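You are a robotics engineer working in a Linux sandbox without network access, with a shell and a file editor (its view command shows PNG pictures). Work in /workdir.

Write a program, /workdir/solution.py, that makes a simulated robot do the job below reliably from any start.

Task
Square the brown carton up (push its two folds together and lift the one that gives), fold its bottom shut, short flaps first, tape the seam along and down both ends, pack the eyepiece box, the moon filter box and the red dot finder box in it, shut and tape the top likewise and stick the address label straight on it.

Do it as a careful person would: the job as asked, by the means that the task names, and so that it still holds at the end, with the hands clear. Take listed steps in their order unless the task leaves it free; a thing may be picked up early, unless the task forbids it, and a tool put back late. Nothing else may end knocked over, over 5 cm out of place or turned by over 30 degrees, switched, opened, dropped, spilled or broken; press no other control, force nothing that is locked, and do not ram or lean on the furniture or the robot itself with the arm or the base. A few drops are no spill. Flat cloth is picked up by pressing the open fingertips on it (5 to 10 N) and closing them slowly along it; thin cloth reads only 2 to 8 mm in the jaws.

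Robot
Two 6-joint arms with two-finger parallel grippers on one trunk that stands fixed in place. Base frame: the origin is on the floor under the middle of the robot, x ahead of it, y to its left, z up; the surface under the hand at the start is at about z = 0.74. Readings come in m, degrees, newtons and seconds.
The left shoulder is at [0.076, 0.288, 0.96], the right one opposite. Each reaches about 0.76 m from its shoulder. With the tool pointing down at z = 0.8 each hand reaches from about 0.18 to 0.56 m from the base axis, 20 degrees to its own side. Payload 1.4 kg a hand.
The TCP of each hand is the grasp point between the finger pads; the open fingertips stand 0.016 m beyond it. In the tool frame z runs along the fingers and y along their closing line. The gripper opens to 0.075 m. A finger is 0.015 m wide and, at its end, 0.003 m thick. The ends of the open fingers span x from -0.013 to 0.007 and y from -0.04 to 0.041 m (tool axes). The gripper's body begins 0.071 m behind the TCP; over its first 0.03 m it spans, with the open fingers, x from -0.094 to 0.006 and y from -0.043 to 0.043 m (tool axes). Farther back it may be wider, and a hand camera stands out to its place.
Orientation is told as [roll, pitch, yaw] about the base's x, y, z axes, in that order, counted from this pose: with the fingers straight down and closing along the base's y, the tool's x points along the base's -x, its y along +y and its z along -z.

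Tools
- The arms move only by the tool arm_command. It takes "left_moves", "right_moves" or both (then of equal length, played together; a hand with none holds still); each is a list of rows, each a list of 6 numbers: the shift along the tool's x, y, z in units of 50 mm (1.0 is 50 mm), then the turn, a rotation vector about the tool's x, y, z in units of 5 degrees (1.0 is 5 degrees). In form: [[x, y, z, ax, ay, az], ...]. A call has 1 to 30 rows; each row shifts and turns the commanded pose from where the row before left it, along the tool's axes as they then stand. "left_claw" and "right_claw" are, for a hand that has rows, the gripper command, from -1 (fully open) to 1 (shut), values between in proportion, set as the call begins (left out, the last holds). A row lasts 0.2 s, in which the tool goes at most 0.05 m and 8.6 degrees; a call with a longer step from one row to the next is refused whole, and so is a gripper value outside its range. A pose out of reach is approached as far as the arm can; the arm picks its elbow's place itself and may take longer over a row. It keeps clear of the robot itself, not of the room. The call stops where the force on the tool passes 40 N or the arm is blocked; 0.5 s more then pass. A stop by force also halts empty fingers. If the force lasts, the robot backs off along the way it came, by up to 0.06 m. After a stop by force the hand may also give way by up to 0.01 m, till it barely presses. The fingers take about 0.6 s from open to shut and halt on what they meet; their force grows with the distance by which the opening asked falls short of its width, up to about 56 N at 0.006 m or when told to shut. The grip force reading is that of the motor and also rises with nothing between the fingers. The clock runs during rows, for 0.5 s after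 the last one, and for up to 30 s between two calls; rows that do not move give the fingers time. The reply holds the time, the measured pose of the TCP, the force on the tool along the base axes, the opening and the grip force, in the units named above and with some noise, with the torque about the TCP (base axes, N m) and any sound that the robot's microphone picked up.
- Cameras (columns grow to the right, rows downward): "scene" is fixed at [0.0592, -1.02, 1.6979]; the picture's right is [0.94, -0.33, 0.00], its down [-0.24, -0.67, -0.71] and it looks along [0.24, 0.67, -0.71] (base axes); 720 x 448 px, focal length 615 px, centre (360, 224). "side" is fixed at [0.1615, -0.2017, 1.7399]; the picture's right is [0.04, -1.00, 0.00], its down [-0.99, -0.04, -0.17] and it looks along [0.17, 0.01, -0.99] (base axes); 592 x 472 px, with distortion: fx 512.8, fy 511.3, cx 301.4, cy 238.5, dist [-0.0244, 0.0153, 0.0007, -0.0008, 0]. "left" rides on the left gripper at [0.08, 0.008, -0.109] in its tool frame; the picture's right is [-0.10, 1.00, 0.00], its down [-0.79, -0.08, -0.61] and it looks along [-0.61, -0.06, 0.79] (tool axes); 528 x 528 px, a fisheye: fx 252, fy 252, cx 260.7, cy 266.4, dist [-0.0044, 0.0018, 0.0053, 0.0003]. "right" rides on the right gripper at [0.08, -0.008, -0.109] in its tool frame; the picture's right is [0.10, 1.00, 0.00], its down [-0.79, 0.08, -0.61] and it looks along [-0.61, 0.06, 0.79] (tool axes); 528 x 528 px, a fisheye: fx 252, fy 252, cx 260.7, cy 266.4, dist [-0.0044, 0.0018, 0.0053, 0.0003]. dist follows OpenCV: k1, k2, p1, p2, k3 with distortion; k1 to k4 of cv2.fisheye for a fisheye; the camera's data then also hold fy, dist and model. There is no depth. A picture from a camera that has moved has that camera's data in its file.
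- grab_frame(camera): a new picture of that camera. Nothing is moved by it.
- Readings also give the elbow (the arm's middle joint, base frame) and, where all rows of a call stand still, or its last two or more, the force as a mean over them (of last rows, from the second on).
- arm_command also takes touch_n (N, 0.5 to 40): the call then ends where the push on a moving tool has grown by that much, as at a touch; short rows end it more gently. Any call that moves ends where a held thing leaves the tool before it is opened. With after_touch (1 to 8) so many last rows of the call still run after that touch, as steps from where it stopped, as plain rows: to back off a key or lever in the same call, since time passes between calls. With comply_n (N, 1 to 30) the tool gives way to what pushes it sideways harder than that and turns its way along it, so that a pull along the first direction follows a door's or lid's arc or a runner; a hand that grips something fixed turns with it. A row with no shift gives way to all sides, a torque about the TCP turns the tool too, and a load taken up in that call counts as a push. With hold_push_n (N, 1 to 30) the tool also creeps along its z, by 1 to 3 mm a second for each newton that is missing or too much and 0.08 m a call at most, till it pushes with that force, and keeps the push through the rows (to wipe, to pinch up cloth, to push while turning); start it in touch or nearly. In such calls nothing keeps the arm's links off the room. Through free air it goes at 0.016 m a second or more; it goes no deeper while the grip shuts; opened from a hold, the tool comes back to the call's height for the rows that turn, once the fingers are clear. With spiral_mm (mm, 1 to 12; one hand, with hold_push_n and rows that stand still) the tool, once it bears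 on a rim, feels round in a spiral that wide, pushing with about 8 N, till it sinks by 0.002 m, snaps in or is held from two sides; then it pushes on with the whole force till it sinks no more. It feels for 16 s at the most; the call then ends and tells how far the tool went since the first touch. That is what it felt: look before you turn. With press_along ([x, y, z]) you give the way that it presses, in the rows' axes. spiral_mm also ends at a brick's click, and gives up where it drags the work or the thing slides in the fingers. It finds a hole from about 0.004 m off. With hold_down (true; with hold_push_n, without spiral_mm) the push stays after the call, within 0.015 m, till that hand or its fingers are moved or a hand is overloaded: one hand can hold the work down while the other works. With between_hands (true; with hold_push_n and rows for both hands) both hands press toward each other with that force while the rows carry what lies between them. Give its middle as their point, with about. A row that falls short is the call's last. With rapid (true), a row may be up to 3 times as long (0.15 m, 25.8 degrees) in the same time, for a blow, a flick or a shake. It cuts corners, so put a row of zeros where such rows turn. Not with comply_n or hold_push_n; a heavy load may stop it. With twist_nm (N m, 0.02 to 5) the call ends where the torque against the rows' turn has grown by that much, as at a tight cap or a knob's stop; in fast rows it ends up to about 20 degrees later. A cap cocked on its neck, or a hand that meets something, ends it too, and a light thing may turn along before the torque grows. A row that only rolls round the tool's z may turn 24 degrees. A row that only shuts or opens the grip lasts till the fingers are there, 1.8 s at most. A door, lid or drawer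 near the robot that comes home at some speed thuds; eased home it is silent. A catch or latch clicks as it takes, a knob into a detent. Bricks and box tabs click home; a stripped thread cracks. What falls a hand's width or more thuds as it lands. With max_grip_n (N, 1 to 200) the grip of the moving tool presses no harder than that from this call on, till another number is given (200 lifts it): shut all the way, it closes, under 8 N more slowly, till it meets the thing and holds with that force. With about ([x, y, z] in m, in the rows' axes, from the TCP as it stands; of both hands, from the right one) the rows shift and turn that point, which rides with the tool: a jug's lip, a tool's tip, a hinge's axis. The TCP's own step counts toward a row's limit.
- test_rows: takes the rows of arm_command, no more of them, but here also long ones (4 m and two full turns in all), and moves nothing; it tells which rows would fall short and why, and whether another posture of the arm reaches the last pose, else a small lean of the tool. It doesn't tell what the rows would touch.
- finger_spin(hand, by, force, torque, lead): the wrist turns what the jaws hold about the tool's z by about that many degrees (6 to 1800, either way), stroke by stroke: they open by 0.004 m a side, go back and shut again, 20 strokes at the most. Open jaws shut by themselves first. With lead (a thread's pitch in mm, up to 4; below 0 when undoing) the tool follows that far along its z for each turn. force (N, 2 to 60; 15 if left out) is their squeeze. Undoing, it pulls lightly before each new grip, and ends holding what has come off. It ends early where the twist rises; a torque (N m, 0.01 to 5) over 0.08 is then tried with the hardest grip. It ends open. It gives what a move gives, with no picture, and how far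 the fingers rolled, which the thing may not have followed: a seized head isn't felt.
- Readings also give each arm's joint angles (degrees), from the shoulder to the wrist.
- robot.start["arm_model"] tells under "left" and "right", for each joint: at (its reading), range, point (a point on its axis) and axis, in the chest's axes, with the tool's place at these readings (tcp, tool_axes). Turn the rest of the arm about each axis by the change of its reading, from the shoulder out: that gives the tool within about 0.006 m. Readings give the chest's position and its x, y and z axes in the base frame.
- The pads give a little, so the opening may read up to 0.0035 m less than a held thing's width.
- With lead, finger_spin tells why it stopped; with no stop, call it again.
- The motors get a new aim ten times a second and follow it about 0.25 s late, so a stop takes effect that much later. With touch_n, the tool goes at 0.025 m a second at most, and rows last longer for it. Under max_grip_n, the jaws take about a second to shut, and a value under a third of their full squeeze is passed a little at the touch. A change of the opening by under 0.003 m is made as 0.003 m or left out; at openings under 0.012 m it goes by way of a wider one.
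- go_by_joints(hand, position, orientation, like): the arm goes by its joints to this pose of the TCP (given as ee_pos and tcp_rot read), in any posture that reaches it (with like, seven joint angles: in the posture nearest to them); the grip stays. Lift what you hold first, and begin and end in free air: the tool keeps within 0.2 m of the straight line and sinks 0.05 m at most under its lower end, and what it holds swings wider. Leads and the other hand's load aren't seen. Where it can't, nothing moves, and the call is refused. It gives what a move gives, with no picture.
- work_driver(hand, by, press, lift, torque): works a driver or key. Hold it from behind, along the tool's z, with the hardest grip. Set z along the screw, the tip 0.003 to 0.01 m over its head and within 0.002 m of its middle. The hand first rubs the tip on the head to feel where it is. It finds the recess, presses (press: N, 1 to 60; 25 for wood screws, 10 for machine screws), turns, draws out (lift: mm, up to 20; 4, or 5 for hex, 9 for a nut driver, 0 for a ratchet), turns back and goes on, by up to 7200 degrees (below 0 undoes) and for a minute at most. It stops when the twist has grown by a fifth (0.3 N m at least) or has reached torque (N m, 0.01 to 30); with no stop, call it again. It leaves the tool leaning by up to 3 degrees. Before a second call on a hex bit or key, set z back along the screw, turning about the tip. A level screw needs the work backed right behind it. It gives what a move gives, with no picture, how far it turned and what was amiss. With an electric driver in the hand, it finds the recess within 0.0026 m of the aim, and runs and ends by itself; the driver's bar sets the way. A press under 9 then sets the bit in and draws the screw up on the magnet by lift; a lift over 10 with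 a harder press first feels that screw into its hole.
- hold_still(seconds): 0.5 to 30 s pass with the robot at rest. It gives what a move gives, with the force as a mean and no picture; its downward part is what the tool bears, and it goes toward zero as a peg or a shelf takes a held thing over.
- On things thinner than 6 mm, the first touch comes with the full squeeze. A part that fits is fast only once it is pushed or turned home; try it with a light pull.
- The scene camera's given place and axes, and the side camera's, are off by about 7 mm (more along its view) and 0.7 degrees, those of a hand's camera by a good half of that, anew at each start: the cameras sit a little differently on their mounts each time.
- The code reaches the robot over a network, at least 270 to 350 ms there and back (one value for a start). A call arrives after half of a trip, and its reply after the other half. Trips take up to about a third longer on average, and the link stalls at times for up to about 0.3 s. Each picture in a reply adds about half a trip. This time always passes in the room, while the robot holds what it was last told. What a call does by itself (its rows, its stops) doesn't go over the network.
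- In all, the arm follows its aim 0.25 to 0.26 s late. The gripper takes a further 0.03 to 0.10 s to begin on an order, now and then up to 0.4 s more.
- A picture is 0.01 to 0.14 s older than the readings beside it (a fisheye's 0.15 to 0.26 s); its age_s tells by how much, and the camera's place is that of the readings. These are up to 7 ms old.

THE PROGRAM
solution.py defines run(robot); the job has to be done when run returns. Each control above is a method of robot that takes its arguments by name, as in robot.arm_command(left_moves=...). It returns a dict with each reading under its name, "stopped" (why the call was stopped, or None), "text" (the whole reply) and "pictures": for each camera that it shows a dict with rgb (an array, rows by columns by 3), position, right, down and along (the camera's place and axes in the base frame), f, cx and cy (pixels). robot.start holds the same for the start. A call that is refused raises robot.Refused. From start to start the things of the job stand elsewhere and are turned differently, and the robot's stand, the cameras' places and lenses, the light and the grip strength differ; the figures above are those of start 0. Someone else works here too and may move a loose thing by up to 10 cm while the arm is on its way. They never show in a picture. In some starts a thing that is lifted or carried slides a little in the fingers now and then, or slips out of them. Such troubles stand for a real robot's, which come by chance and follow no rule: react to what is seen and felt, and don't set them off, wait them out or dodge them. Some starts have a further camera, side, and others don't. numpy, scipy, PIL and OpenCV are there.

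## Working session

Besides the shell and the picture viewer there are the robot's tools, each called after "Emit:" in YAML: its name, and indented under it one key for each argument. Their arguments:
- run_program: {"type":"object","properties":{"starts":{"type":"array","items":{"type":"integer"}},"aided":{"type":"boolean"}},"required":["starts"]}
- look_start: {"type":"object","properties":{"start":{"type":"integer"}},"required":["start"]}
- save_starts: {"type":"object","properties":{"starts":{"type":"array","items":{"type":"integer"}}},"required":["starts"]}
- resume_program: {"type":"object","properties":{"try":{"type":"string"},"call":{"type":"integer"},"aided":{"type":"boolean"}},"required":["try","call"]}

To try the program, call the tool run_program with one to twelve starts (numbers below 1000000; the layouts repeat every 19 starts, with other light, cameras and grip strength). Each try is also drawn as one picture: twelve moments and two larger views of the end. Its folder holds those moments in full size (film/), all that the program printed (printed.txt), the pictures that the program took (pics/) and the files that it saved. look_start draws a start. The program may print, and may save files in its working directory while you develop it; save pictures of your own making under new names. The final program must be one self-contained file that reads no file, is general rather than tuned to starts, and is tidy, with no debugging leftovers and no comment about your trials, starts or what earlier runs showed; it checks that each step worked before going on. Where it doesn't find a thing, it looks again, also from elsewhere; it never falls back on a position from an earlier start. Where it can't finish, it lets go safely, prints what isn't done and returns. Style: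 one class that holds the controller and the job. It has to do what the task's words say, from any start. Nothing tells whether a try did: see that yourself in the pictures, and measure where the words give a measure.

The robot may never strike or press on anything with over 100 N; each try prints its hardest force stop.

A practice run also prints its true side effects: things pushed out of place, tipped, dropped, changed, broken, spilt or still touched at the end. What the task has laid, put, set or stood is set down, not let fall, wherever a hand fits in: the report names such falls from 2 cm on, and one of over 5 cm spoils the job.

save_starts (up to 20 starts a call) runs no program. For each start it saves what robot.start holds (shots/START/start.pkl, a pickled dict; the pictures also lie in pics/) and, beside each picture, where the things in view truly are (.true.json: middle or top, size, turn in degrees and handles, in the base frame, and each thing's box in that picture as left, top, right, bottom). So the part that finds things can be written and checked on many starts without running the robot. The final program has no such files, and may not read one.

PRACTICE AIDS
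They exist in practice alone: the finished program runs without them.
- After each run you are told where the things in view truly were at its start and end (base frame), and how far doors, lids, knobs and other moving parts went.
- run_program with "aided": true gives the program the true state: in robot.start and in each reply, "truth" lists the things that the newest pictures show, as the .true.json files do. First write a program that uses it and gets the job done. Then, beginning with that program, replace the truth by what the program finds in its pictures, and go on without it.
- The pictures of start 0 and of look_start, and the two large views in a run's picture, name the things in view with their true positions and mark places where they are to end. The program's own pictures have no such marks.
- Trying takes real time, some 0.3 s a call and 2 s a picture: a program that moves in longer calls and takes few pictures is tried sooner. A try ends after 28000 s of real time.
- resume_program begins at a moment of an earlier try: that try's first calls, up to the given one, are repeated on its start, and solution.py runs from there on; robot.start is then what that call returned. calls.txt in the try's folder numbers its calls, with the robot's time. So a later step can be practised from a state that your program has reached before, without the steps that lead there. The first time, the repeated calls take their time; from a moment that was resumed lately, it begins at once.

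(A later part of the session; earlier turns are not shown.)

```bash
cd /workdir && wc -l src/*.py dev/*.py
```

```text
   196 src/a_geometry.py
   114 src/b_things.py
   358 src/c_vision.py
   179 src/d_planning.py
   187 src/e_strokes.py
   253 src/f_control.py
   198 src/g_job.py
     4 dev/build.py
   131 dev/core.py
    93 dev/devjob.py
    45 dev/dry.py
    23 dev/fake.py
    23 dev/flipsearch.py
   124 dev/geo.py
    21 dev/holdsearch.py
    27 dev/hs2.py
  1485 dev/job.py
    34 dev/lab.py
    15 dev/pick.py
    57 dev/steps.py
    28 dev/tapesearch.py
    96 dev/vis.py
    83 dev/world.py
  3774 total
```

```bash
cd /workdir && cat src/a_geometry.py src/b_things.py
```

```text
"""Erects a flat carton, tapes its bottom, packs it, tapes its top and labels it.

Lengths are in metres, forces in newtons, joint angles in radians and all other angles in degrees.
"""
import copy
import itertools
from collections import namedtuple

import cv2
import numpy as np
from scipy.interpolate import interp1d
from scipy.sparse.csgraph import dijkstra
from scipy.spatial.transform import Rotation, Slerp

X, Y, Z = np.eye(3)
LEFT, RIGHT = HANDS = ("left", "right")
SIDE, OTHER = {LEFT: 1, RIGHT: -1}, {LEFT: RIGHT, RIGHT: LEFT}
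TABLE = 0.74


# ---------------------------------------------------------------- geometry

Box = namedtuple("Box", "centre half axes")


def vec(*values):
    return np.array(values, float)


def norm(v):
    return np.linalg.norm(v, axis=-1)


def dot(a, b):
    return (a * b).sum(-1)


def unit(v):
    return v / (norm(v)[..., None] + 1e-12)


def cos(degrees):
    return np.cos(np.radians(degrees))


def sin(degrees):
    return np.sin(np.radians(degrees))


def heading(yaw):
    return vec(cos(yaw), sin(yaw), 0)


def turn(axis, degrees):
    return Rotation.from_rotvec(np.multiply.outer(np.radians(degrees), axis)).as_matrix()


def wrapped(degrees, period=360):
    return (degrees + period / 2) % period - period / 2


def block(centre, size, axes=np.eye(3)):
    return Box(vec(*centre), vec(*size) / 2, axes)


def placed(boxes, origin, axes):
    return [Box(origin + axes @ box.centre, box.half, axes @ box.axes) for box in boxes]


def distance(points, boxes):
    """Signed distance from each point to the nearest box."""
    points = np.asarray(points, np.float32)
    nearest = np.full(points.shape[:-1], 1.0, np.float32)
    flat = points.reshape(-1, 3).T
    for centre, half, axes in boxes:
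        beyond = np.abs(np.float32(axes.T) @ flat - np.float32(centre @ axes)[:, None]) - np.float32(half)[:, None]
        gap = np.sqrt((np.maximum(beyond, 0) ** 2).sum(0)) + np.minimum(beyond.max(0), 0)
        nearest = np.minimum(nearest, gap.reshape(nearest.shape))
    return nearest


def hidden(points, eye, boxes):
    """Whether a box stands between the eye and each point."""
    result = np.zeros(len(points), bool)
    for centre, half, axes in boxes:
        start, way = (eye - centre) @ axes, (points - eye) @ axes + 1e-12
        inner = np.maximum(half - 0.0002, 0)
        near, far = (-inner - start) / way, (inner - start) / way
        enter, leave = np.minimum(near, far).max(1), np.maximum(near, far).min(1)
        result |= (enter < leave) & (enter < 1) & (leave > 0)
    return result


# ---------------------------------------------------------------- the arms

JOINT_RANGE = np.radians([[-148, 173], [-88, 118], [2, 175], [-88, 88], [2, 178], [-118, 118]])
JOINT_STIFFNESS = vec(80, 80, 80, 10, 10, 10)
UPPER_ARM, FOREARM, FOREARM_KINK = 0.264, 0.2522, np.radians(13.75)
TOOL_DOWN = np.diag([-1.0, 1.0, -1.0])
TIP = 0.016
OPEN = 0.075

Arm = namedtuple("Arm", "tcp axes pivots spindles")


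def forward(hand, joints):
    """The tool's pose and each joint's place and axis, for one or many sets of joint angles."""
    side = SIDE[hand]
    q = np.moveaxis(joints, -1, 0)[..., None]
    out = X * np.cos(q[0]) - side * Y * np.sin(q[0])
    across = np.cross(Z, out)

    def pitched(angle):
        return out * np.sin(angle) + Z * np.cos(angle)

    base = vec(0.06, 0.3 * side, 0.96) + 0 * out
    shoulder = base + 0.02 * out
    elbow = shoulder + UPPER_ARM * pitched(q[1])
    wrist = elbow + FOREARM * pitched(q[1] + q[2] - FOREARM_KINK)
    link = pitched(q[1] + q[2] + q[3])
    head = wrist + 0.074 * link
    z = link * np.sin(q[4]) - side * across * np.cos(q[4])
    unrolled = np.cross(across, link)
    x = unrolled * np.cos(q[5]) - side * np.cross(z, unrolled) * np.sin(q[5])
    return Arm(head + 0.1663 * z + 0.044 * x, np.stack([x, np.cross(z, x), z], -1),
               np.stack([base, shoulder, elbow, wrist, head, head], -2),
               np.stack([-side * Z + 0 * out, across, across, across, -side * unrolled, -side * z], -2))


def inverse(hand, tcp, axes):
    """Joint angles for one or many tool poses; NaN where the arm is too short."""
    side = SIDE[hand]
    x, z = axes[..., 0], axes[..., 2]
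    head = tcp - 0.1663 * z - 0.044 * x - vec(0.06, 0.3 * side, 0.96)
    out = unit(head * vec(1, 1, 0))
    across = np.cross(Z, out)
    pitch = (np.arctan2(dot(z, out), z[..., 2]) + 1) % (2 * np.pi) - 1
    reach, rise = dot(head, out) - 0.02 - 0.074 * np.sin(pitch), head[..., 2] - 0.074 * np.cos(pitch)
    with np.errstate(invalid="ignore"):
        bend = np.arccos((reach ** 2 + rise ** 2 - UPPER_ARM ** 2 - FOREARM ** 2) / (2 * UPPER_ARM * FOREARM))
    lift = np.arctan2(reach, rise) - np.arctan2(FOREARM * np.sin(bend), UPPER_ARM + FOREARM * np.cos(bend))
    unrolled = np.cross(across, out * np.sin(pitch)[..., None] + Z * np.cos(pitch)[..., None])
    return np.stack([-side * np.arctan2(out[..., 1], out[..., 0]), lift, bend + FOREARM_KINK,
                     pitch - lift - bend - FOREARM_KINK, np.arccos(np.clip(-side * dot(z, across), -1, 1)),
                     -side * np.arctan2(dot(x, np.cross(z, unrolled)), dot(x, unrolled))], -1)


def leeway(joints):
    """Degrees to the nearest joint limit or to the stretched elbow."""
    room = np.minimum(joints - JOINT_RANGE[:, 0], JOINT_RANGE[:, 1] - joints)
    room[..., 2] -= FOREARM_KINK + 0.1
    return np.degrees(np.nan_to_num(room.min(-1), nan=-1))


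def levers(arm, point):
    """How fast a point on the hand moves with each joint."""
    return np.cross(arm.spindles, point[..., None, :] - arm.pivots)


def fingertip(axes, way, width=0.0):
    """The fingertips' foremost point along a way, from the TCP."""
    corners = [(x, y * (width / 2 + 0.003), TIP) for x in (-0.013, 0.007) for y in (-1, 1)]
    corners = vec(*corners) @ np.swapaxes(axes, -1, -2)
    weight = np.exp(corners @ unit(way) / 0.0007)[..., None]
    return (weight * corners).sum(-2) / weight.sum(-2)


def hand_spheres(hand, width):
    """Spheres (x, y, z, radius; tool frame) that fill the fingers, the gripper's body and the camera."""
    spheres = []
    for depth, count in ((0.08, 2), (0.18, 3), (0.3, 3), (0.45, 4), (0.62, 4), (0.8, 5), (1.0, 5)):
        radius = 0.0015 + 0.0115 * depth
        for x, side in itertools.product(np.linspace(0.007 - radius, -0.007 - 0.080 * depth ** 1.25, count), (-1, 1)):
            spheres.append((x, side * (width / 2 + radius), 0.0145 - 0.0725 * depth, min(radius, 0.013 + 0.05 * x)))
    spheres += [(x, y, -0.074, 0.014) for x in np.linspace(-0.008, -0.081, 4) for y in np.linspace(-0.034, 0.034, 4)]
    spheres += [(-0.044, 0, z, 0.03) for z in (-0.1, -0.135, -0.17)]
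    spheres += [(x, 0.008 * SIDE[hand], -0.12, 0.008) for x in np.linspace(0, 0.06, 5)]
    return vec(*spheres, (0.088, 0.008 * SIDE[hand], -0.117, 0.019))


def arm_spheres(hand, joints, tool):
    """Centres and radii of spheres that fill the whole arm, with the given ones on its tool."""
    arm = forward(hand, joints)
    _, shoulder, elbow, wrist, head, _ = np.moveaxis(arm.pivots, -2, 0)
    across, outward = arm.spindles[..., 1, :], SIDE[hand] * arm.spindles[..., 4, :]
    knee = elbow + 0.058 * np.cross(unit(wrist - elbow), across) + 0.014 * unit(wrist - elbow)
    links = [(head + 0.045 * outward, head + 0.072 * outward, 2, 0.034), (wrist, head + 0.05 * outward, 2, 0.036),
             (knee, wrist, 7, 0.04), (shoulder, elbow, 6, 0.045)]
    centres = [np.linspace(start, end, count, axis=-2) for start, end, count, _ in links]
    radii = [np.full(count, radius) for _, _, count, radius in links]
    carried = arm.tcp[..., None, :] + tool[:, :3] @ np.swapaxes(arm.axes, -1, -2)
    return np.concatenate([carried] + centres, -2), np.concatenate([tool[:, 3]] + radii)


MOUNT = block((0.03, 0, 0.8175), (0.284, 0.864, 0.079))


# ---------------------------------------------------------------- the things

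LENGTH, WIDTH, HEIGHT, FLAP, PLY = 0.21, 0.15, 0.101, 0.075, 0.0035
HINGE = (0.051, 0.047)
GOODS = {"red dot finder box": ((0.04, 0.1, 0.04), "orange"),
         "eyepiece box": ((0.044, 0.075, 0.044), "blue"),
         "moon filter box": ((0.045, 0.05, 0.025), "green")}
BOARD = (0.19, 0.12, 0.009)
LABEL = (0.076, 0.114, 0.0006)
REEL, ROLLER = vec(0.036, 0.01, 0), vec(0.1415, -0.05, 0)


def carton_parts(corner, *flaps):
    """Four walls, four upper flaps and four lower flaps, each four in the order -y, +x, +y, -x."""
    half_side = WIDTH / 2 * heading(corner)
    corners = [x * LENGTH / 2 * X + y * half_side for x, y in ((-1, -1), (1, -1), (1, 1), (-1, 1))]
    parts = [None] * 12
    for i in range(4):
        start, end = corners[i], corners[(i + 1) % 4]
        middle, along, span = (start + end) / 2, unit(end - start), norm(end - start)
        out = vec(along[1], -along[0], 0)
        parts[i] = block(middle + out * PLY / 2, (span, PLY, HEIGHT), np.column_stack([along, -out, Z]))
        for index, up in ((i, Z), (4 + i, -Z)):
            way, face = up * cos(flaps[index]) - out * sin(flaps[index]), out * cos(flaps[index]) + up * sin(flaps[index])
            parts[4 + index] = block(middle + HINGE[i % 2] * up + FLAP / 2 * way + PLY / 2 * face,
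                                     (span - 0.008, PLY, FLAP), np.column_stack([along, face, way]))
    return parts


def drum(centre, radius, height, count):
    width = 2 * radius * np.tan(np.pi / 2 / count)
    return [block(centre, (2 * radius, width, height), turn(Z, 180 * i / count)) for i in range(count)]


def solid(*size):
    return [block((0, 0, 0), size)]


def gun_parts():
    return [block((-0.088, -0.017, 0), (0.128, 0.02, 0.03)), *drum(REEL, 0.052, 0.047, 6),
            *drum(REEL, 0.035, 0.053, 5), block(ROLLER, (0.022, 0.022, 0.052))]


def feeder_parts():
    return [block((0, 0, 0), LABEL), block((0, 0.029, -0.039), (0.117, 0.107, 0.072))]


def sign_parts():
    return [block((0.074, 0, 0.128), (0.002, 0.418, 0.296), turn(Y, 30))]


def table_parts():
    return [block((0.5, -0.4, -0.02), (1.0, 1.6, 0.04))]


class Thing:
    """Boxes with a state: x, y, z, yaw, pitch, roll and the numbers that its shape depends on."""

    def __init__(self, parts, position, yaw=0, pitch=0, roll=0, shape=(), colour=None):
        self.parts, self.colour = parts, colour
        self.state = vec(*position, yaw, pitch, roll, *shape)

    @property
    def centre(self):
        return self.state[:3].copy()

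    @property
    def yaw(self):
        return self.state[3]

    @property
    def axes(self):
        return Rotation.from_euler("ZYX", self.state[3:6], degrees=True).as_matrix()

    @property
    def boxes(self):
        return placed(self.parts(*self.state[6:]), self.centre, self.axes)

    def changed(self, index, values):
        other = copy.copy(self)
        other.state = self.state.copy()
        other.state[index] = values
        return other

    def posed(self, centre, axes):
        return self.changed(slice(6), np.r_[centre, Rotation.from_matrix(axes).as_euler("ZYX", degrees=True)])


class Outline:
    """Points along the edges of a thing, which follow it when its state changes."""

    def __init__(self, thing, step):
        boxes, rows = thing.boxes, []
        for (index, box), axis in itertools.product(enumerate(boxes), range(3)):
            count = int(2 * box.half[axis] / step + 0.3)
            along, first, second = np.roll(np.eye(3), -axis, 0)
            for a, b, i in itertools.product((-first, first), (-second, second), range(count)):
                rows.append((index, a + b + along * ((2 * i + 1) / count - 1), along, a, b))
        self.owner = np.array([row[0] for row in rows])
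        self.local = np.array([row[1:] for row in rows])
        points = self.of(thing)[:, 0]
        free = np.all([(self.owner == i) | (distance(points, [box]) > 0.0001) for i, box in enumerate(boxes)], 0)
        self.owner, self.local = self.owner[free], self.local[free]

    def of(self, thing):
        """For each point: its place, the way of its edge and the normals of the two faces that meet there."""
        centres, halves, axes = (np.array(column)[self.owner] for column in zip(*thing.boxes))
        edges = self.local.copy()
        edges[:, 0] *= halves
        edges = edges @ np.swapaxes(axes, 1, 2)
        edges[:, 0] += centres
        return edges
```

```bash
cd /workdir && cat src/c_vision.py
```

```text
# ---------------------------------------------------------------- pictures

COLOURS = {"blue": (200, 245, 0.35), "green": (100, 170, 0.3), "orange": (16, 29, 0.7), "red": (-15, 14, 0.5)}
FAINT_EDGE = 0.025


def sample(image, pixels):
    flat = np.float32(pixels).reshape(-1, 2)
    grid = np.vstack([flat, np.zeros((-len(flat) % 512 + 512, 2), np.float32)]).reshape(-1, 512, 2)
    values = cv2.remap(image, grid, None, cv2.INTER_LINEAR).reshape(-1, *image.shape[2:])
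    return values[:len(flat)].reshape(pixels.shape[:-1] + image.shape[2:])


def blur(image, sigma):
    return cv2.GaussianBlur(image, (0, 0), sigma)


def gradients(image):
    return [cv2.Sobel(image, -1, dx, 1 - dx, ksize=3, scale=1 / 8).reshape(*image.shape[:2], -1) for dx in (1, 0)]


class View:
    """A picture and its camera, whose true pose differs from the given one by a shift and a rotation vector."""

    def __init__(self, name, picture, joints):
        self.name, self.rgb, self.joints = name, picture["rgb"], joints
        self.fisheye = picture.get("model") == "fisheye"
        self.lens = vec(*picture.get("dist", [0] * 5))
        self.focus = vec(picture["f"], picture.get("fy", picture["f"]))
        self.middle = vec(picture["cx"], picture["cy"])
        self.given_eye = vec(*picture["position"])
        self.given_axes = Rotation.from_matrix(np.column_stack([picture[k] for k in ("right", "down", "along")]))
        self.error = np.zeros(6)
        self.gradient = gradients(blur(np.log(np.float32(self.rgb) + 15), 0.7))
        self.hsv = cv2.cvtColor(blur(np.float32(self.rgb) / 255, 0.7), cv2.COLOR_RGB2HSV)
        self.free, self.fields = None, {}

    @property
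    def eye(self):
        return self.given_eye + self.error[:3]

    @property
    def axes(self):
        return (Rotation.from_rotvec(self.error[3:]) * self.given_axes).as_matrix()

    def nudged(self, step):
        other = copy.copy(self)
        other.error = self.error + step
        return other

    def project(self, points):
        x, y, z = np.moveaxis((points - self.eye.astype(points.dtype)) @ self.axes.astype(points.dtype), -1, 0)
        k = self.lens.astype(points.dtype)
        if self.fisheye:
            radius = np.hypot(x, y) + 1e-9
            angle = np.arctan2(radius, z)
            scale = angle * np.polyval([k[3], k[2], k[1], k[0], 1], angle * angle) / radius
            x, y = x * scale, y * scale
        else:
            x, y = x / np.maximum(z, 0.01), y / np.maximum(z, 0.01)
            square = np.minimum(x * x + y * y, 2)
            scale = np.polyval([k[4], k[1], k[0], 1], square) + 2 * k[2] * y + 2 * k[3] * x
            x, y = x * scale + k[3] * square, y * scale + k[2] * square
        return np.stack([x, y], -1) * self.focus + self.middle

    def rays(self, pixels):
        """Directions, in the camera's own axes, that fall on the pixels."""
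        guess = (pixels - self.middle) / self.focus
        for _ in range(6):
            angle = norm(guess)[:, None] if self.fisheye else np.arctan(norm(guess))[:, None]
            rays = np.hstack([unit(guess) * np.sin(angle), np.cos(angle)])
            guess = guess + (pixels - self.project(self.eye + rays @ self.axes.T)) / self.focus
        return rays

    def mask(self, centres, radii):
        """Marks the pixels that are neither outside the lens's circle nor covered by the spheres."""
        self.free = np.zeros(self.rgb.shape[:2], np.uint8)
        self.free[4:-4, 4:-4] = 1
        if self.fisheye:
            self.free[norm(np.moveaxis(np.indices(self.free.shape)[::-1], 0, -1) - self.middle) > 1.07 * self.focus[0]] = 0
        far = norm(centres - self.eye)
        shown = (far > radii + 0.025) & ((centres - self.eye) @ self.axes[:, 2] > 0.1 * far)
        for (u, v), size in zip(self.project(centres[shown]), radii[shown] / far[shown] * self.focus[0]):
            cv2.circle(self.free, (int(u), int(v)), int(1.1 * size + 7), 0, -1)

    def sees(self, points, boxes=()):
        seen = sample(self.free, self.project(points)) > 0
        seen[seen] = ~hidden(points[seen], self.eye, boxes)
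        return seen

    def sees_edges(self, edges, boxes):
        facing = dot(edges[:, 2:], (self.eye - edges[:, 0])[:, None]).max(1) > 0
        facing[facing] = self.sees(edges[facing, 0], boxes)
        return facing

    def coloured(self, colour):
        hue, saturation, value = np.moveaxis(self.hsv, -1, 0)
        if colour == "white":
            return np.float32((saturation < 0.27) & (value > 0.6 * np.percentile(value, 98)))
        low, high, least = COLOURS[colour]
        return np.float32(((hue - low) % 360 < high - low) & (saturation > least) & (value > 0.08))

    def crossings(self, points, ways):
        """Pixels of edge points and the directions across their edges."""
        pixels = self.project(points)
        return pixels, unit(self.project(points + 0.002 * ways) - pixels)[..., ::-1] * vec(1, -1)

    def edge_fit(self, points, ways, colour, sigma):
        """How well the picture's edges, smeared by sigma pixels, run through the points along their ways."""
        if (colour, sigma) not in self.fields:
            across, down = gradients(0.3 * blur(self.coloured(colour), 1)) if colour else self.gradient
            weight = self.free / ((across ** 2 + down ** 2).sum(2) + 2 * FAINT_EDGE ** 2)
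            field = np.dstack([(across ** 2 - down ** 2).sum(2) * weight, 2 * (across * down).sum(2) * weight])
            self.fields[colour, sigma] = (blur(field, sigma) - blur(field, 3 * sigma)) * sigma
        pixels, normals = self.crossings(points, ways)
        field = sample(self.fields[colour, sigma], pixels)
        nx, ny = normals[..., 0], normals[..., 1]
        return field[..., 0] * (nx * nx - ny * ny) + field[..., 1] * 2 * nx * ny

    def nearest_edges(self, pixels, normals, reach):
        """Offset along each normal to the likeliest edge within reach, and its strength from 0 to 1."""
        offsets = np.arange(-reach - 1, reach + 1.1, 0.5 if reach < 4 else 1.0)
        tangents = normals[:, ::-1] * vec(1, -1)
        spots = (pixels[:, None, None] + offsets[:, None, None] * normals[:, None, None]
                 + vec(-3, 0, 3)[:, None] * tangents[:, None, None])
        gx, gy = (sample(image, spots) for image in self.gradient)
        nx, ny = np.float32(normals.T)[..., None, None, None]
        steep = np.maximum(norm((gx * nx + gy * ny).mean(2)) - 0.7 * norm(gx * ny - gy * nx).mean(2), 0)
        steep *= sample(self.free, spots[:, :, 1])
        before, here, after = steep[:, :-2], steep[:, 1:-1], steep[:, 2:]
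        strength = ((here >= before) & (here > after)) * here ** 2 / (here ** 2 + FAINT_EDGE ** 2)
        strength *= np.exp(-0.5 * (offsets[1:-1] / (0.6 * reach)) ** 2)
        vertex = 0.5 * (before - after) / np.minimum(before - 2 * here + after, -1e-9) * (offsets[1] - offsets[0])
        best = np.arange(len(pixels)), strength.argmax(1)
        return offsets[1:-1][best[1]] + np.clip(vertex[best], -1, 1), strength[best]


class Calibration:
    """For each arm the joints' offsets and the camera's mounting error, then the fixed camera's error."""

    FIRST = {LEFT: 0, RIGHT: 12, "scene": 24}

    def __init__(self):
        arm = np.r_[np.radians([1.5, 3, 3, 3.5, 2, 3]), [0.003, 0.003, 0.004], np.radians([0.35] * 3)]
        self.mean = np.zeros(30)
        self.spread = np.diag(np.r_[arm, arm, [0.007] * 3, np.radians([0.6] * 3)] ** 2)
        for hand in HANDS:  # Amid the workspace the offsets turn the tool but hardly shift it.
            arm, effect = forward(hand, inverse(hand, vec(0.3, 0.15 * SIDE[hand], 0.93), TOOL_DOWN)), np.zeros((3, 30))
            effect[:, self.FIRST[hand]:][:, :6] = levers(arm, arm.tcp).T
            self.update(effect, np.zeros(3), 0.003 ** 2 * np.eye(3))

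    def offsets(self, hand):
        return self.mean[self.FIRST[hand]:][:6]

    def effect(self, view):
        """How the view's error depends on the calibration."""
        rows, first = np.zeros((6, 30)), self.FIRST[view.name]
        if view.name in HANDS:
            arm = forward(view.name, view.joints)
            rows[:, first:first + 6] = np.hstack([levers(arm, view.given_eye), arm.spindles]).T
            rows[:, first + 6:first + 12] = np.kron(np.eye(2), arm.axes)
        else:
            rows[:, first:] = np.eye(6)
        return rows

    def update(self, effect, observed, noise):
        gain = self.spread @ effect.T @ np.linalg.inv(effect @ self.spread @ effect.T + noise)
        self.mean = self.mean + gain @ (observed - effect @ self.mean)
        self.spread = self.spread - gain @ effect @ self.spread

    def learn_mounting(self, views):
        """Finds the open fingertips, which stay dark in all pictures of one hand's camera."""
        view = views[0].nudged(-views[0].error)
        arm = forward(view.name, view.joints)
        brightest = np.max([each.hsv[..., 2] for each in views], 0)
        mounting = self.effect(view) * (np.arange(30) % 12 >= 6)
        for side in (-1, 1):
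            tip = arm.tcp + arm.axes @ vec(0.007, side * (OPEN / 2 + 0.0015), TIP)
            expected = view.project(tip)
            u, v = expected.astype(int) - 18
            patch = cv2.resize(brightest[v:v + 44, u:u + 36], None, fx=4, fy=4, interpolation=cv2.INTER_CUBIC)
            dark = patch < (np.percentile(patch, 10) + np.median(patch[:24])) / 2
            labels = cv2.connectedComponents(np.uint8(dark))[1]
            rows, columns = np.nonzero(labels == np.argmax(np.bincount(labels[-1], dark[-1])))
            found = vec(u + columns[rows < rows.min() + 8].mean() / 4 - 0.4, v + rows.min() / 4 - 1)
            if norm(found - expected) < 17:
                slopes = np.column_stack([view.nudged(step).project(tip) - expected for step in 1e-5 * np.eye(6)]) / 1e-5
                self.update(slopes @ mounting, found - expected, 0.7 ** 2 * np.eye(2))


class Sight:
    """Pictures of one unchanged scene, and what is known about their cameras' errors."""

    def __init__(self, views, calibration):
        self.views = views
        self.effect = np.vstack([calibration.effect(view) for view in views])
        slack = [np.r_[[0.0015] * 3, [0.005] * 3] * (1 if view.name in HANDS else 0.2) for view in views]
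        self.slack = np.diag(np.concatenate(slack) ** 2)
        self.certainty = np.linalg.inv(self.effect @ calibration.spread @ self.effect.T + self.slack)
        self.errors = self.effect @ calibration.mean
        self.views = self.with_errors(self.errors)

    def with_errors(self, errors):
        return [view.nudged(error - view.error) for view, error in zip(self.views, errors.reshape(-1, 6))]

    def teach(self, calibration):
        calibration.update(self.effect, self.errors, self.slack)

    @staticmethod
    def solve(certainty, drift, slopes, misses, weights, scale):
        """One robust Gauss-Newton step; drift is how far the unknowns already are from their prior."""
        step = np.zeros(len(drift))
        for _ in range(4):
            weighted = slopes.T * (weights / (1 + ((misses - slopes @ step) / scale) ** 2) ** 2)
            total = weighted @ slopes + certainty
            step = np.linalg.solve(total, weighted @ misses - certainty @ drift)
        return step, total

    def tie(self):
        """Turns the views so that the rays to the same features meet."""
        finder, features, pairs = cv2.SIFT_create(900, contrastThreshold=0.015), [], []
        for view in self.views:
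            points, looks = finder.detectAndCompute(cv2.cvtColor(view.rgb, cv2.COLOR_RGB2GRAY),
                                                    cv2.erode(view.free, np.ones((7, 7), np.uint8)))
            pixels = vec(*[point.pt for point in points]) - 0.25
            features.append((pixels, view.rays(pixels), np.sqrt(looks / looks.sum(1, keepdims=True))))
        for (i, a), (j, b) in itertools.combinations(enumerate(features), 2):
            unlike = 1 - a[2] @ b[2].T
            match, two = unlike.argmin(1), np.partition(unlike, 1, axis=1)[:, :2]
            good = (two[:, 0] < 0.6 * two[:, 1]) & (unlike.argmin(0)[match] == np.arange(len(match)))
            good &= norm(a[0] - b[0][match]) > 5
            if good.any() and norm(self.views[i].eye - self.views[j].eye) > 0.05:
                pairs.append((i, j, a[1][good], b[1][match[good]]))

        def skew(first, second, first_rays, second_rays):
            base, a, b = unit(second.eye - first.eye), first_rays @ first.axes.T, second_rays @ second.axes.T
            return 250 * dot(np.cross(base, a), b) / np.sqrt(2 - (a @ base) ** 2 - (b @ base) ** 2)

        errors, steps = self.errors, 1e-6 * np.eye(6)
        for scale in (16, 10, 6, 3, 1.5, 1.5):
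            views, slopes, misses, weights = self.with_errors(errors), [], [], []
            for i, j, *rays in pairs:
                miss = skew(views[i], views[j], *rays)
                slope = np.zeros((len(miss), len(views), 6))
                slope[:, i] = np.transpose([skew(views[i].nudged(step), views[j], *rays) - miss for step in steps])
                slope[:, j] = np.transpose([skew(views[i], views[j].nudged(step), *rays) - miss for step in steps])
                slopes.append(slope.reshape(len(miss), -1) / 1e-6)
                misses.append(-miss)
                weights.append(np.full(len(miss), 1 / scale ** 2 / (1 + len(miss) / 20)))
            step, total = self.solve(self.certainty, errors - self.errors, np.vstack(slopes), np.concatenate(misses),
                                     np.concatenate(weights), scale)
            errors = errors + step
        self.errors, self.certainty, self.views = errors, total, self.with_errors(errors)

    def share(self, points, colour, boxes=()):
        """The share of the sightings of the points in which they have the colour."""
        seen = [sample(view.coloured(colour), view.project(points[view.sees(points, boxes)])) for view in self.views]
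        return np.concatenate(seen + [[0]]).mean()

    def spot(self, colour, radius, low, high):
        """The place within the bounds that has the colour, that far around, in the most views."""
        grid = np.mgrid[tuple(slice(a, b + 1e-6, 0.008) for a, b in zip(low, high))].reshape(3, -1).T
        votes, voters = 0, 0.5
        for view in self.views:
            pixels = view.project(grid)
            size = radius * view.focus[0] / np.clip(norm((vec(*low) + high) / 2 - view.eye), 0.3, 2)
            free = sample(view.free, pixels)
            votes, voters = votes + free * sample(blur(view.coloured(colour), 0.6 * size), pixels), voters + free
        return grid[np.argmax(votes / voters)]

    def scan(self, thing, index, values, others=()):
        """The thing with that one of the values in its state which fits the edges best."""
        def agreement(guess):
            edges, total = outline.of(guess), 0
            for view in self.views:
                seen = edges[view.sees_edges(edges, guess.boxes + list(others))]
                total += view.edge_fit(seen[:, 0], seen[:, 1], None, 2).sum()
            return total

        outline = Outline(thing, 0.012)
        return max((thing.changed(index, value) for value in values), key=agreement)

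    def search(self, thing, spans, others=(), count=3):
        """Likely places of the thing within (x, y, yaw) of where it is, best first."""
        size = max(norm(box.centre - thing.centre) + norm(box.half) for box in thing.boxes)
        edges = Outline(thing, np.clip(size / 8, 0.008, 0.05)).of(thing)
        shifts = [np.linspace(-span, span, 2 * int(span / 0.008) + 1) for span in spans[:2]]
        shifts = np.float32([(x, y, 0) for x, y in itertools.product(*shifts)])
        yaws = np.linspace(-spans[2], spans[2], 2 * int(np.radians(spans[2]) * size / 0.012) + 1)
        scores = np.zeros((len(yaws), len(shifts)))
        nearest = sorted(self.views, key=lambda view: -view.sees(edges[:, 0]).mean() / norm(thing.centre - view.eye))[:5]
        for row, yaw in zip(scores, yaws):
            twist, turned = turn(Z, yaw), thing.changed(3, thing.yaw + yaw)
            moved = edges @ twist.T
            moved[:, 0] += thing.centre - twist @ thing.centre
            for view in nearest:
                seen = np.float32(moved[view.sees_edges(moved, turned.boxes + list(others))])
                sigma = max(1.5, round(0.0045 * view.focus[0] / norm(thing.centre - view.eye)))
                row += view.edge_fit(seen[:, 0] + shifts[:, None], seen[:, 1], thing.colour, sigma).sum(1)
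        found = []
        for _ in range(count):
            i, j = np.unravel_index(scores.argmax(), scores.shape)
            found.append(thing.changed(slice(4), np.r_[thing.centre + shifts[j], thing.yaw + yaws[i]]))
            scores[np.ix_(np.radians(abs(yaws - yaws[i])) * size < 0.02, norm(shifts - shifts[j]) < 0.015)] = -np.inf
        return found

    def fit(self, things, spreads, others=(), reaches=(6, 4, 3, 2), keep=False):
        """Fits things and cameras to the edges. Returns the things and how much of each one's outline was found."""
        outlines = [Outline(thing, 0.009) for thing in things]
        free = [np.flatnonzero(spread) for spread in spreads]
        firsts = np.cumsum([len(self.errors)] + [len(indices) for indices in free])
        prior = np.concatenate([self.errors] + [thing.state[indices] for thing, indices in zip(things, free)])
        certainty = np.diag(np.concatenate([0 * self.errors] + [vec(*s)[i] ** -2 for s, i in zip(spreads, free)]))
        certainty[:firsts[0], :firsts[0]] = self.certainty
        unknowns = prior
        for reach in reaches:
            views = self.with_errors(unknowns[:firsts[0]])
            boxes = [box for thing in things for box in thing.boxes] + list(others)
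            slopes, misses, weights, scores = [], [], [], []
            for thing, outline, indices, first in zip(things, outlines, free, firsts):
                edges, found = outline.of(thing), [[0] * 10]
                moved = [outline.of(thing.changed(i, thing.state[i] + 1e-5))[:, 0] for i in indices]
                for k, view in enumerate(views):
                    seen = view.sees_edges(edges, boxes)
                    if seen.sum() < 5:
                        continue
                    points = edges[seen, 0]
                    pixels, normals = view.crossings(points, edges[seen, 1])
                    miss, strength = view.nearest_edges(pixels, normals, reach)
                    slope = np.zeros((len(points), len(prior)))
                    for column, step in enumerate(1e-5 * np.eye(6), 6 * k):
                        slope[:, column] = dot(view.nudged(step).project(points) - pixels, normals) / 1e-5
                    for column, places in enumerate(moved, first):
                        slope[:, column] = dot(view.project(places[seen]) - pixels, normals) / 1e-5
                    slopes.append(slope)
                    misses.append(miss)
                    weights.append(strength * 0.3)
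                    found.append(strength)
                scores.append(np.concatenate(found).mean())
            if not slopes:
                return things, scores
            step, total = self.solve(certainty, unknowns - prior, np.vstack(slopes), np.concatenate(misses),
                                     np.concatenate(weights), reach / 2.5)
            unknowns = unknowns + step
            things = [thing.changed(i, unknowns[first:][:len(i)]) for thing, i, first in zip(things, free, firsts)]
        if keep:
            self.errors = unknowns[:firsts[0]]
            self.certainty = np.linalg.inv(np.linalg.inv(total)[:firsts[0], :firsts[0]])
            self.views = self.with_errors(self.errors)
        return things, scores

    def locate(self, thing, spans, spread, others=(), count=3):
        """The best fit of the thing within (x, y, yaw) of where it is, and its score."""
        fits = [self.fit([guess], [spread], others) for guess in self.search(thing, spans, others, count)]
        (best,), (score,) = max(fits, key=lambda fit: fit[1])
        return best, score
```

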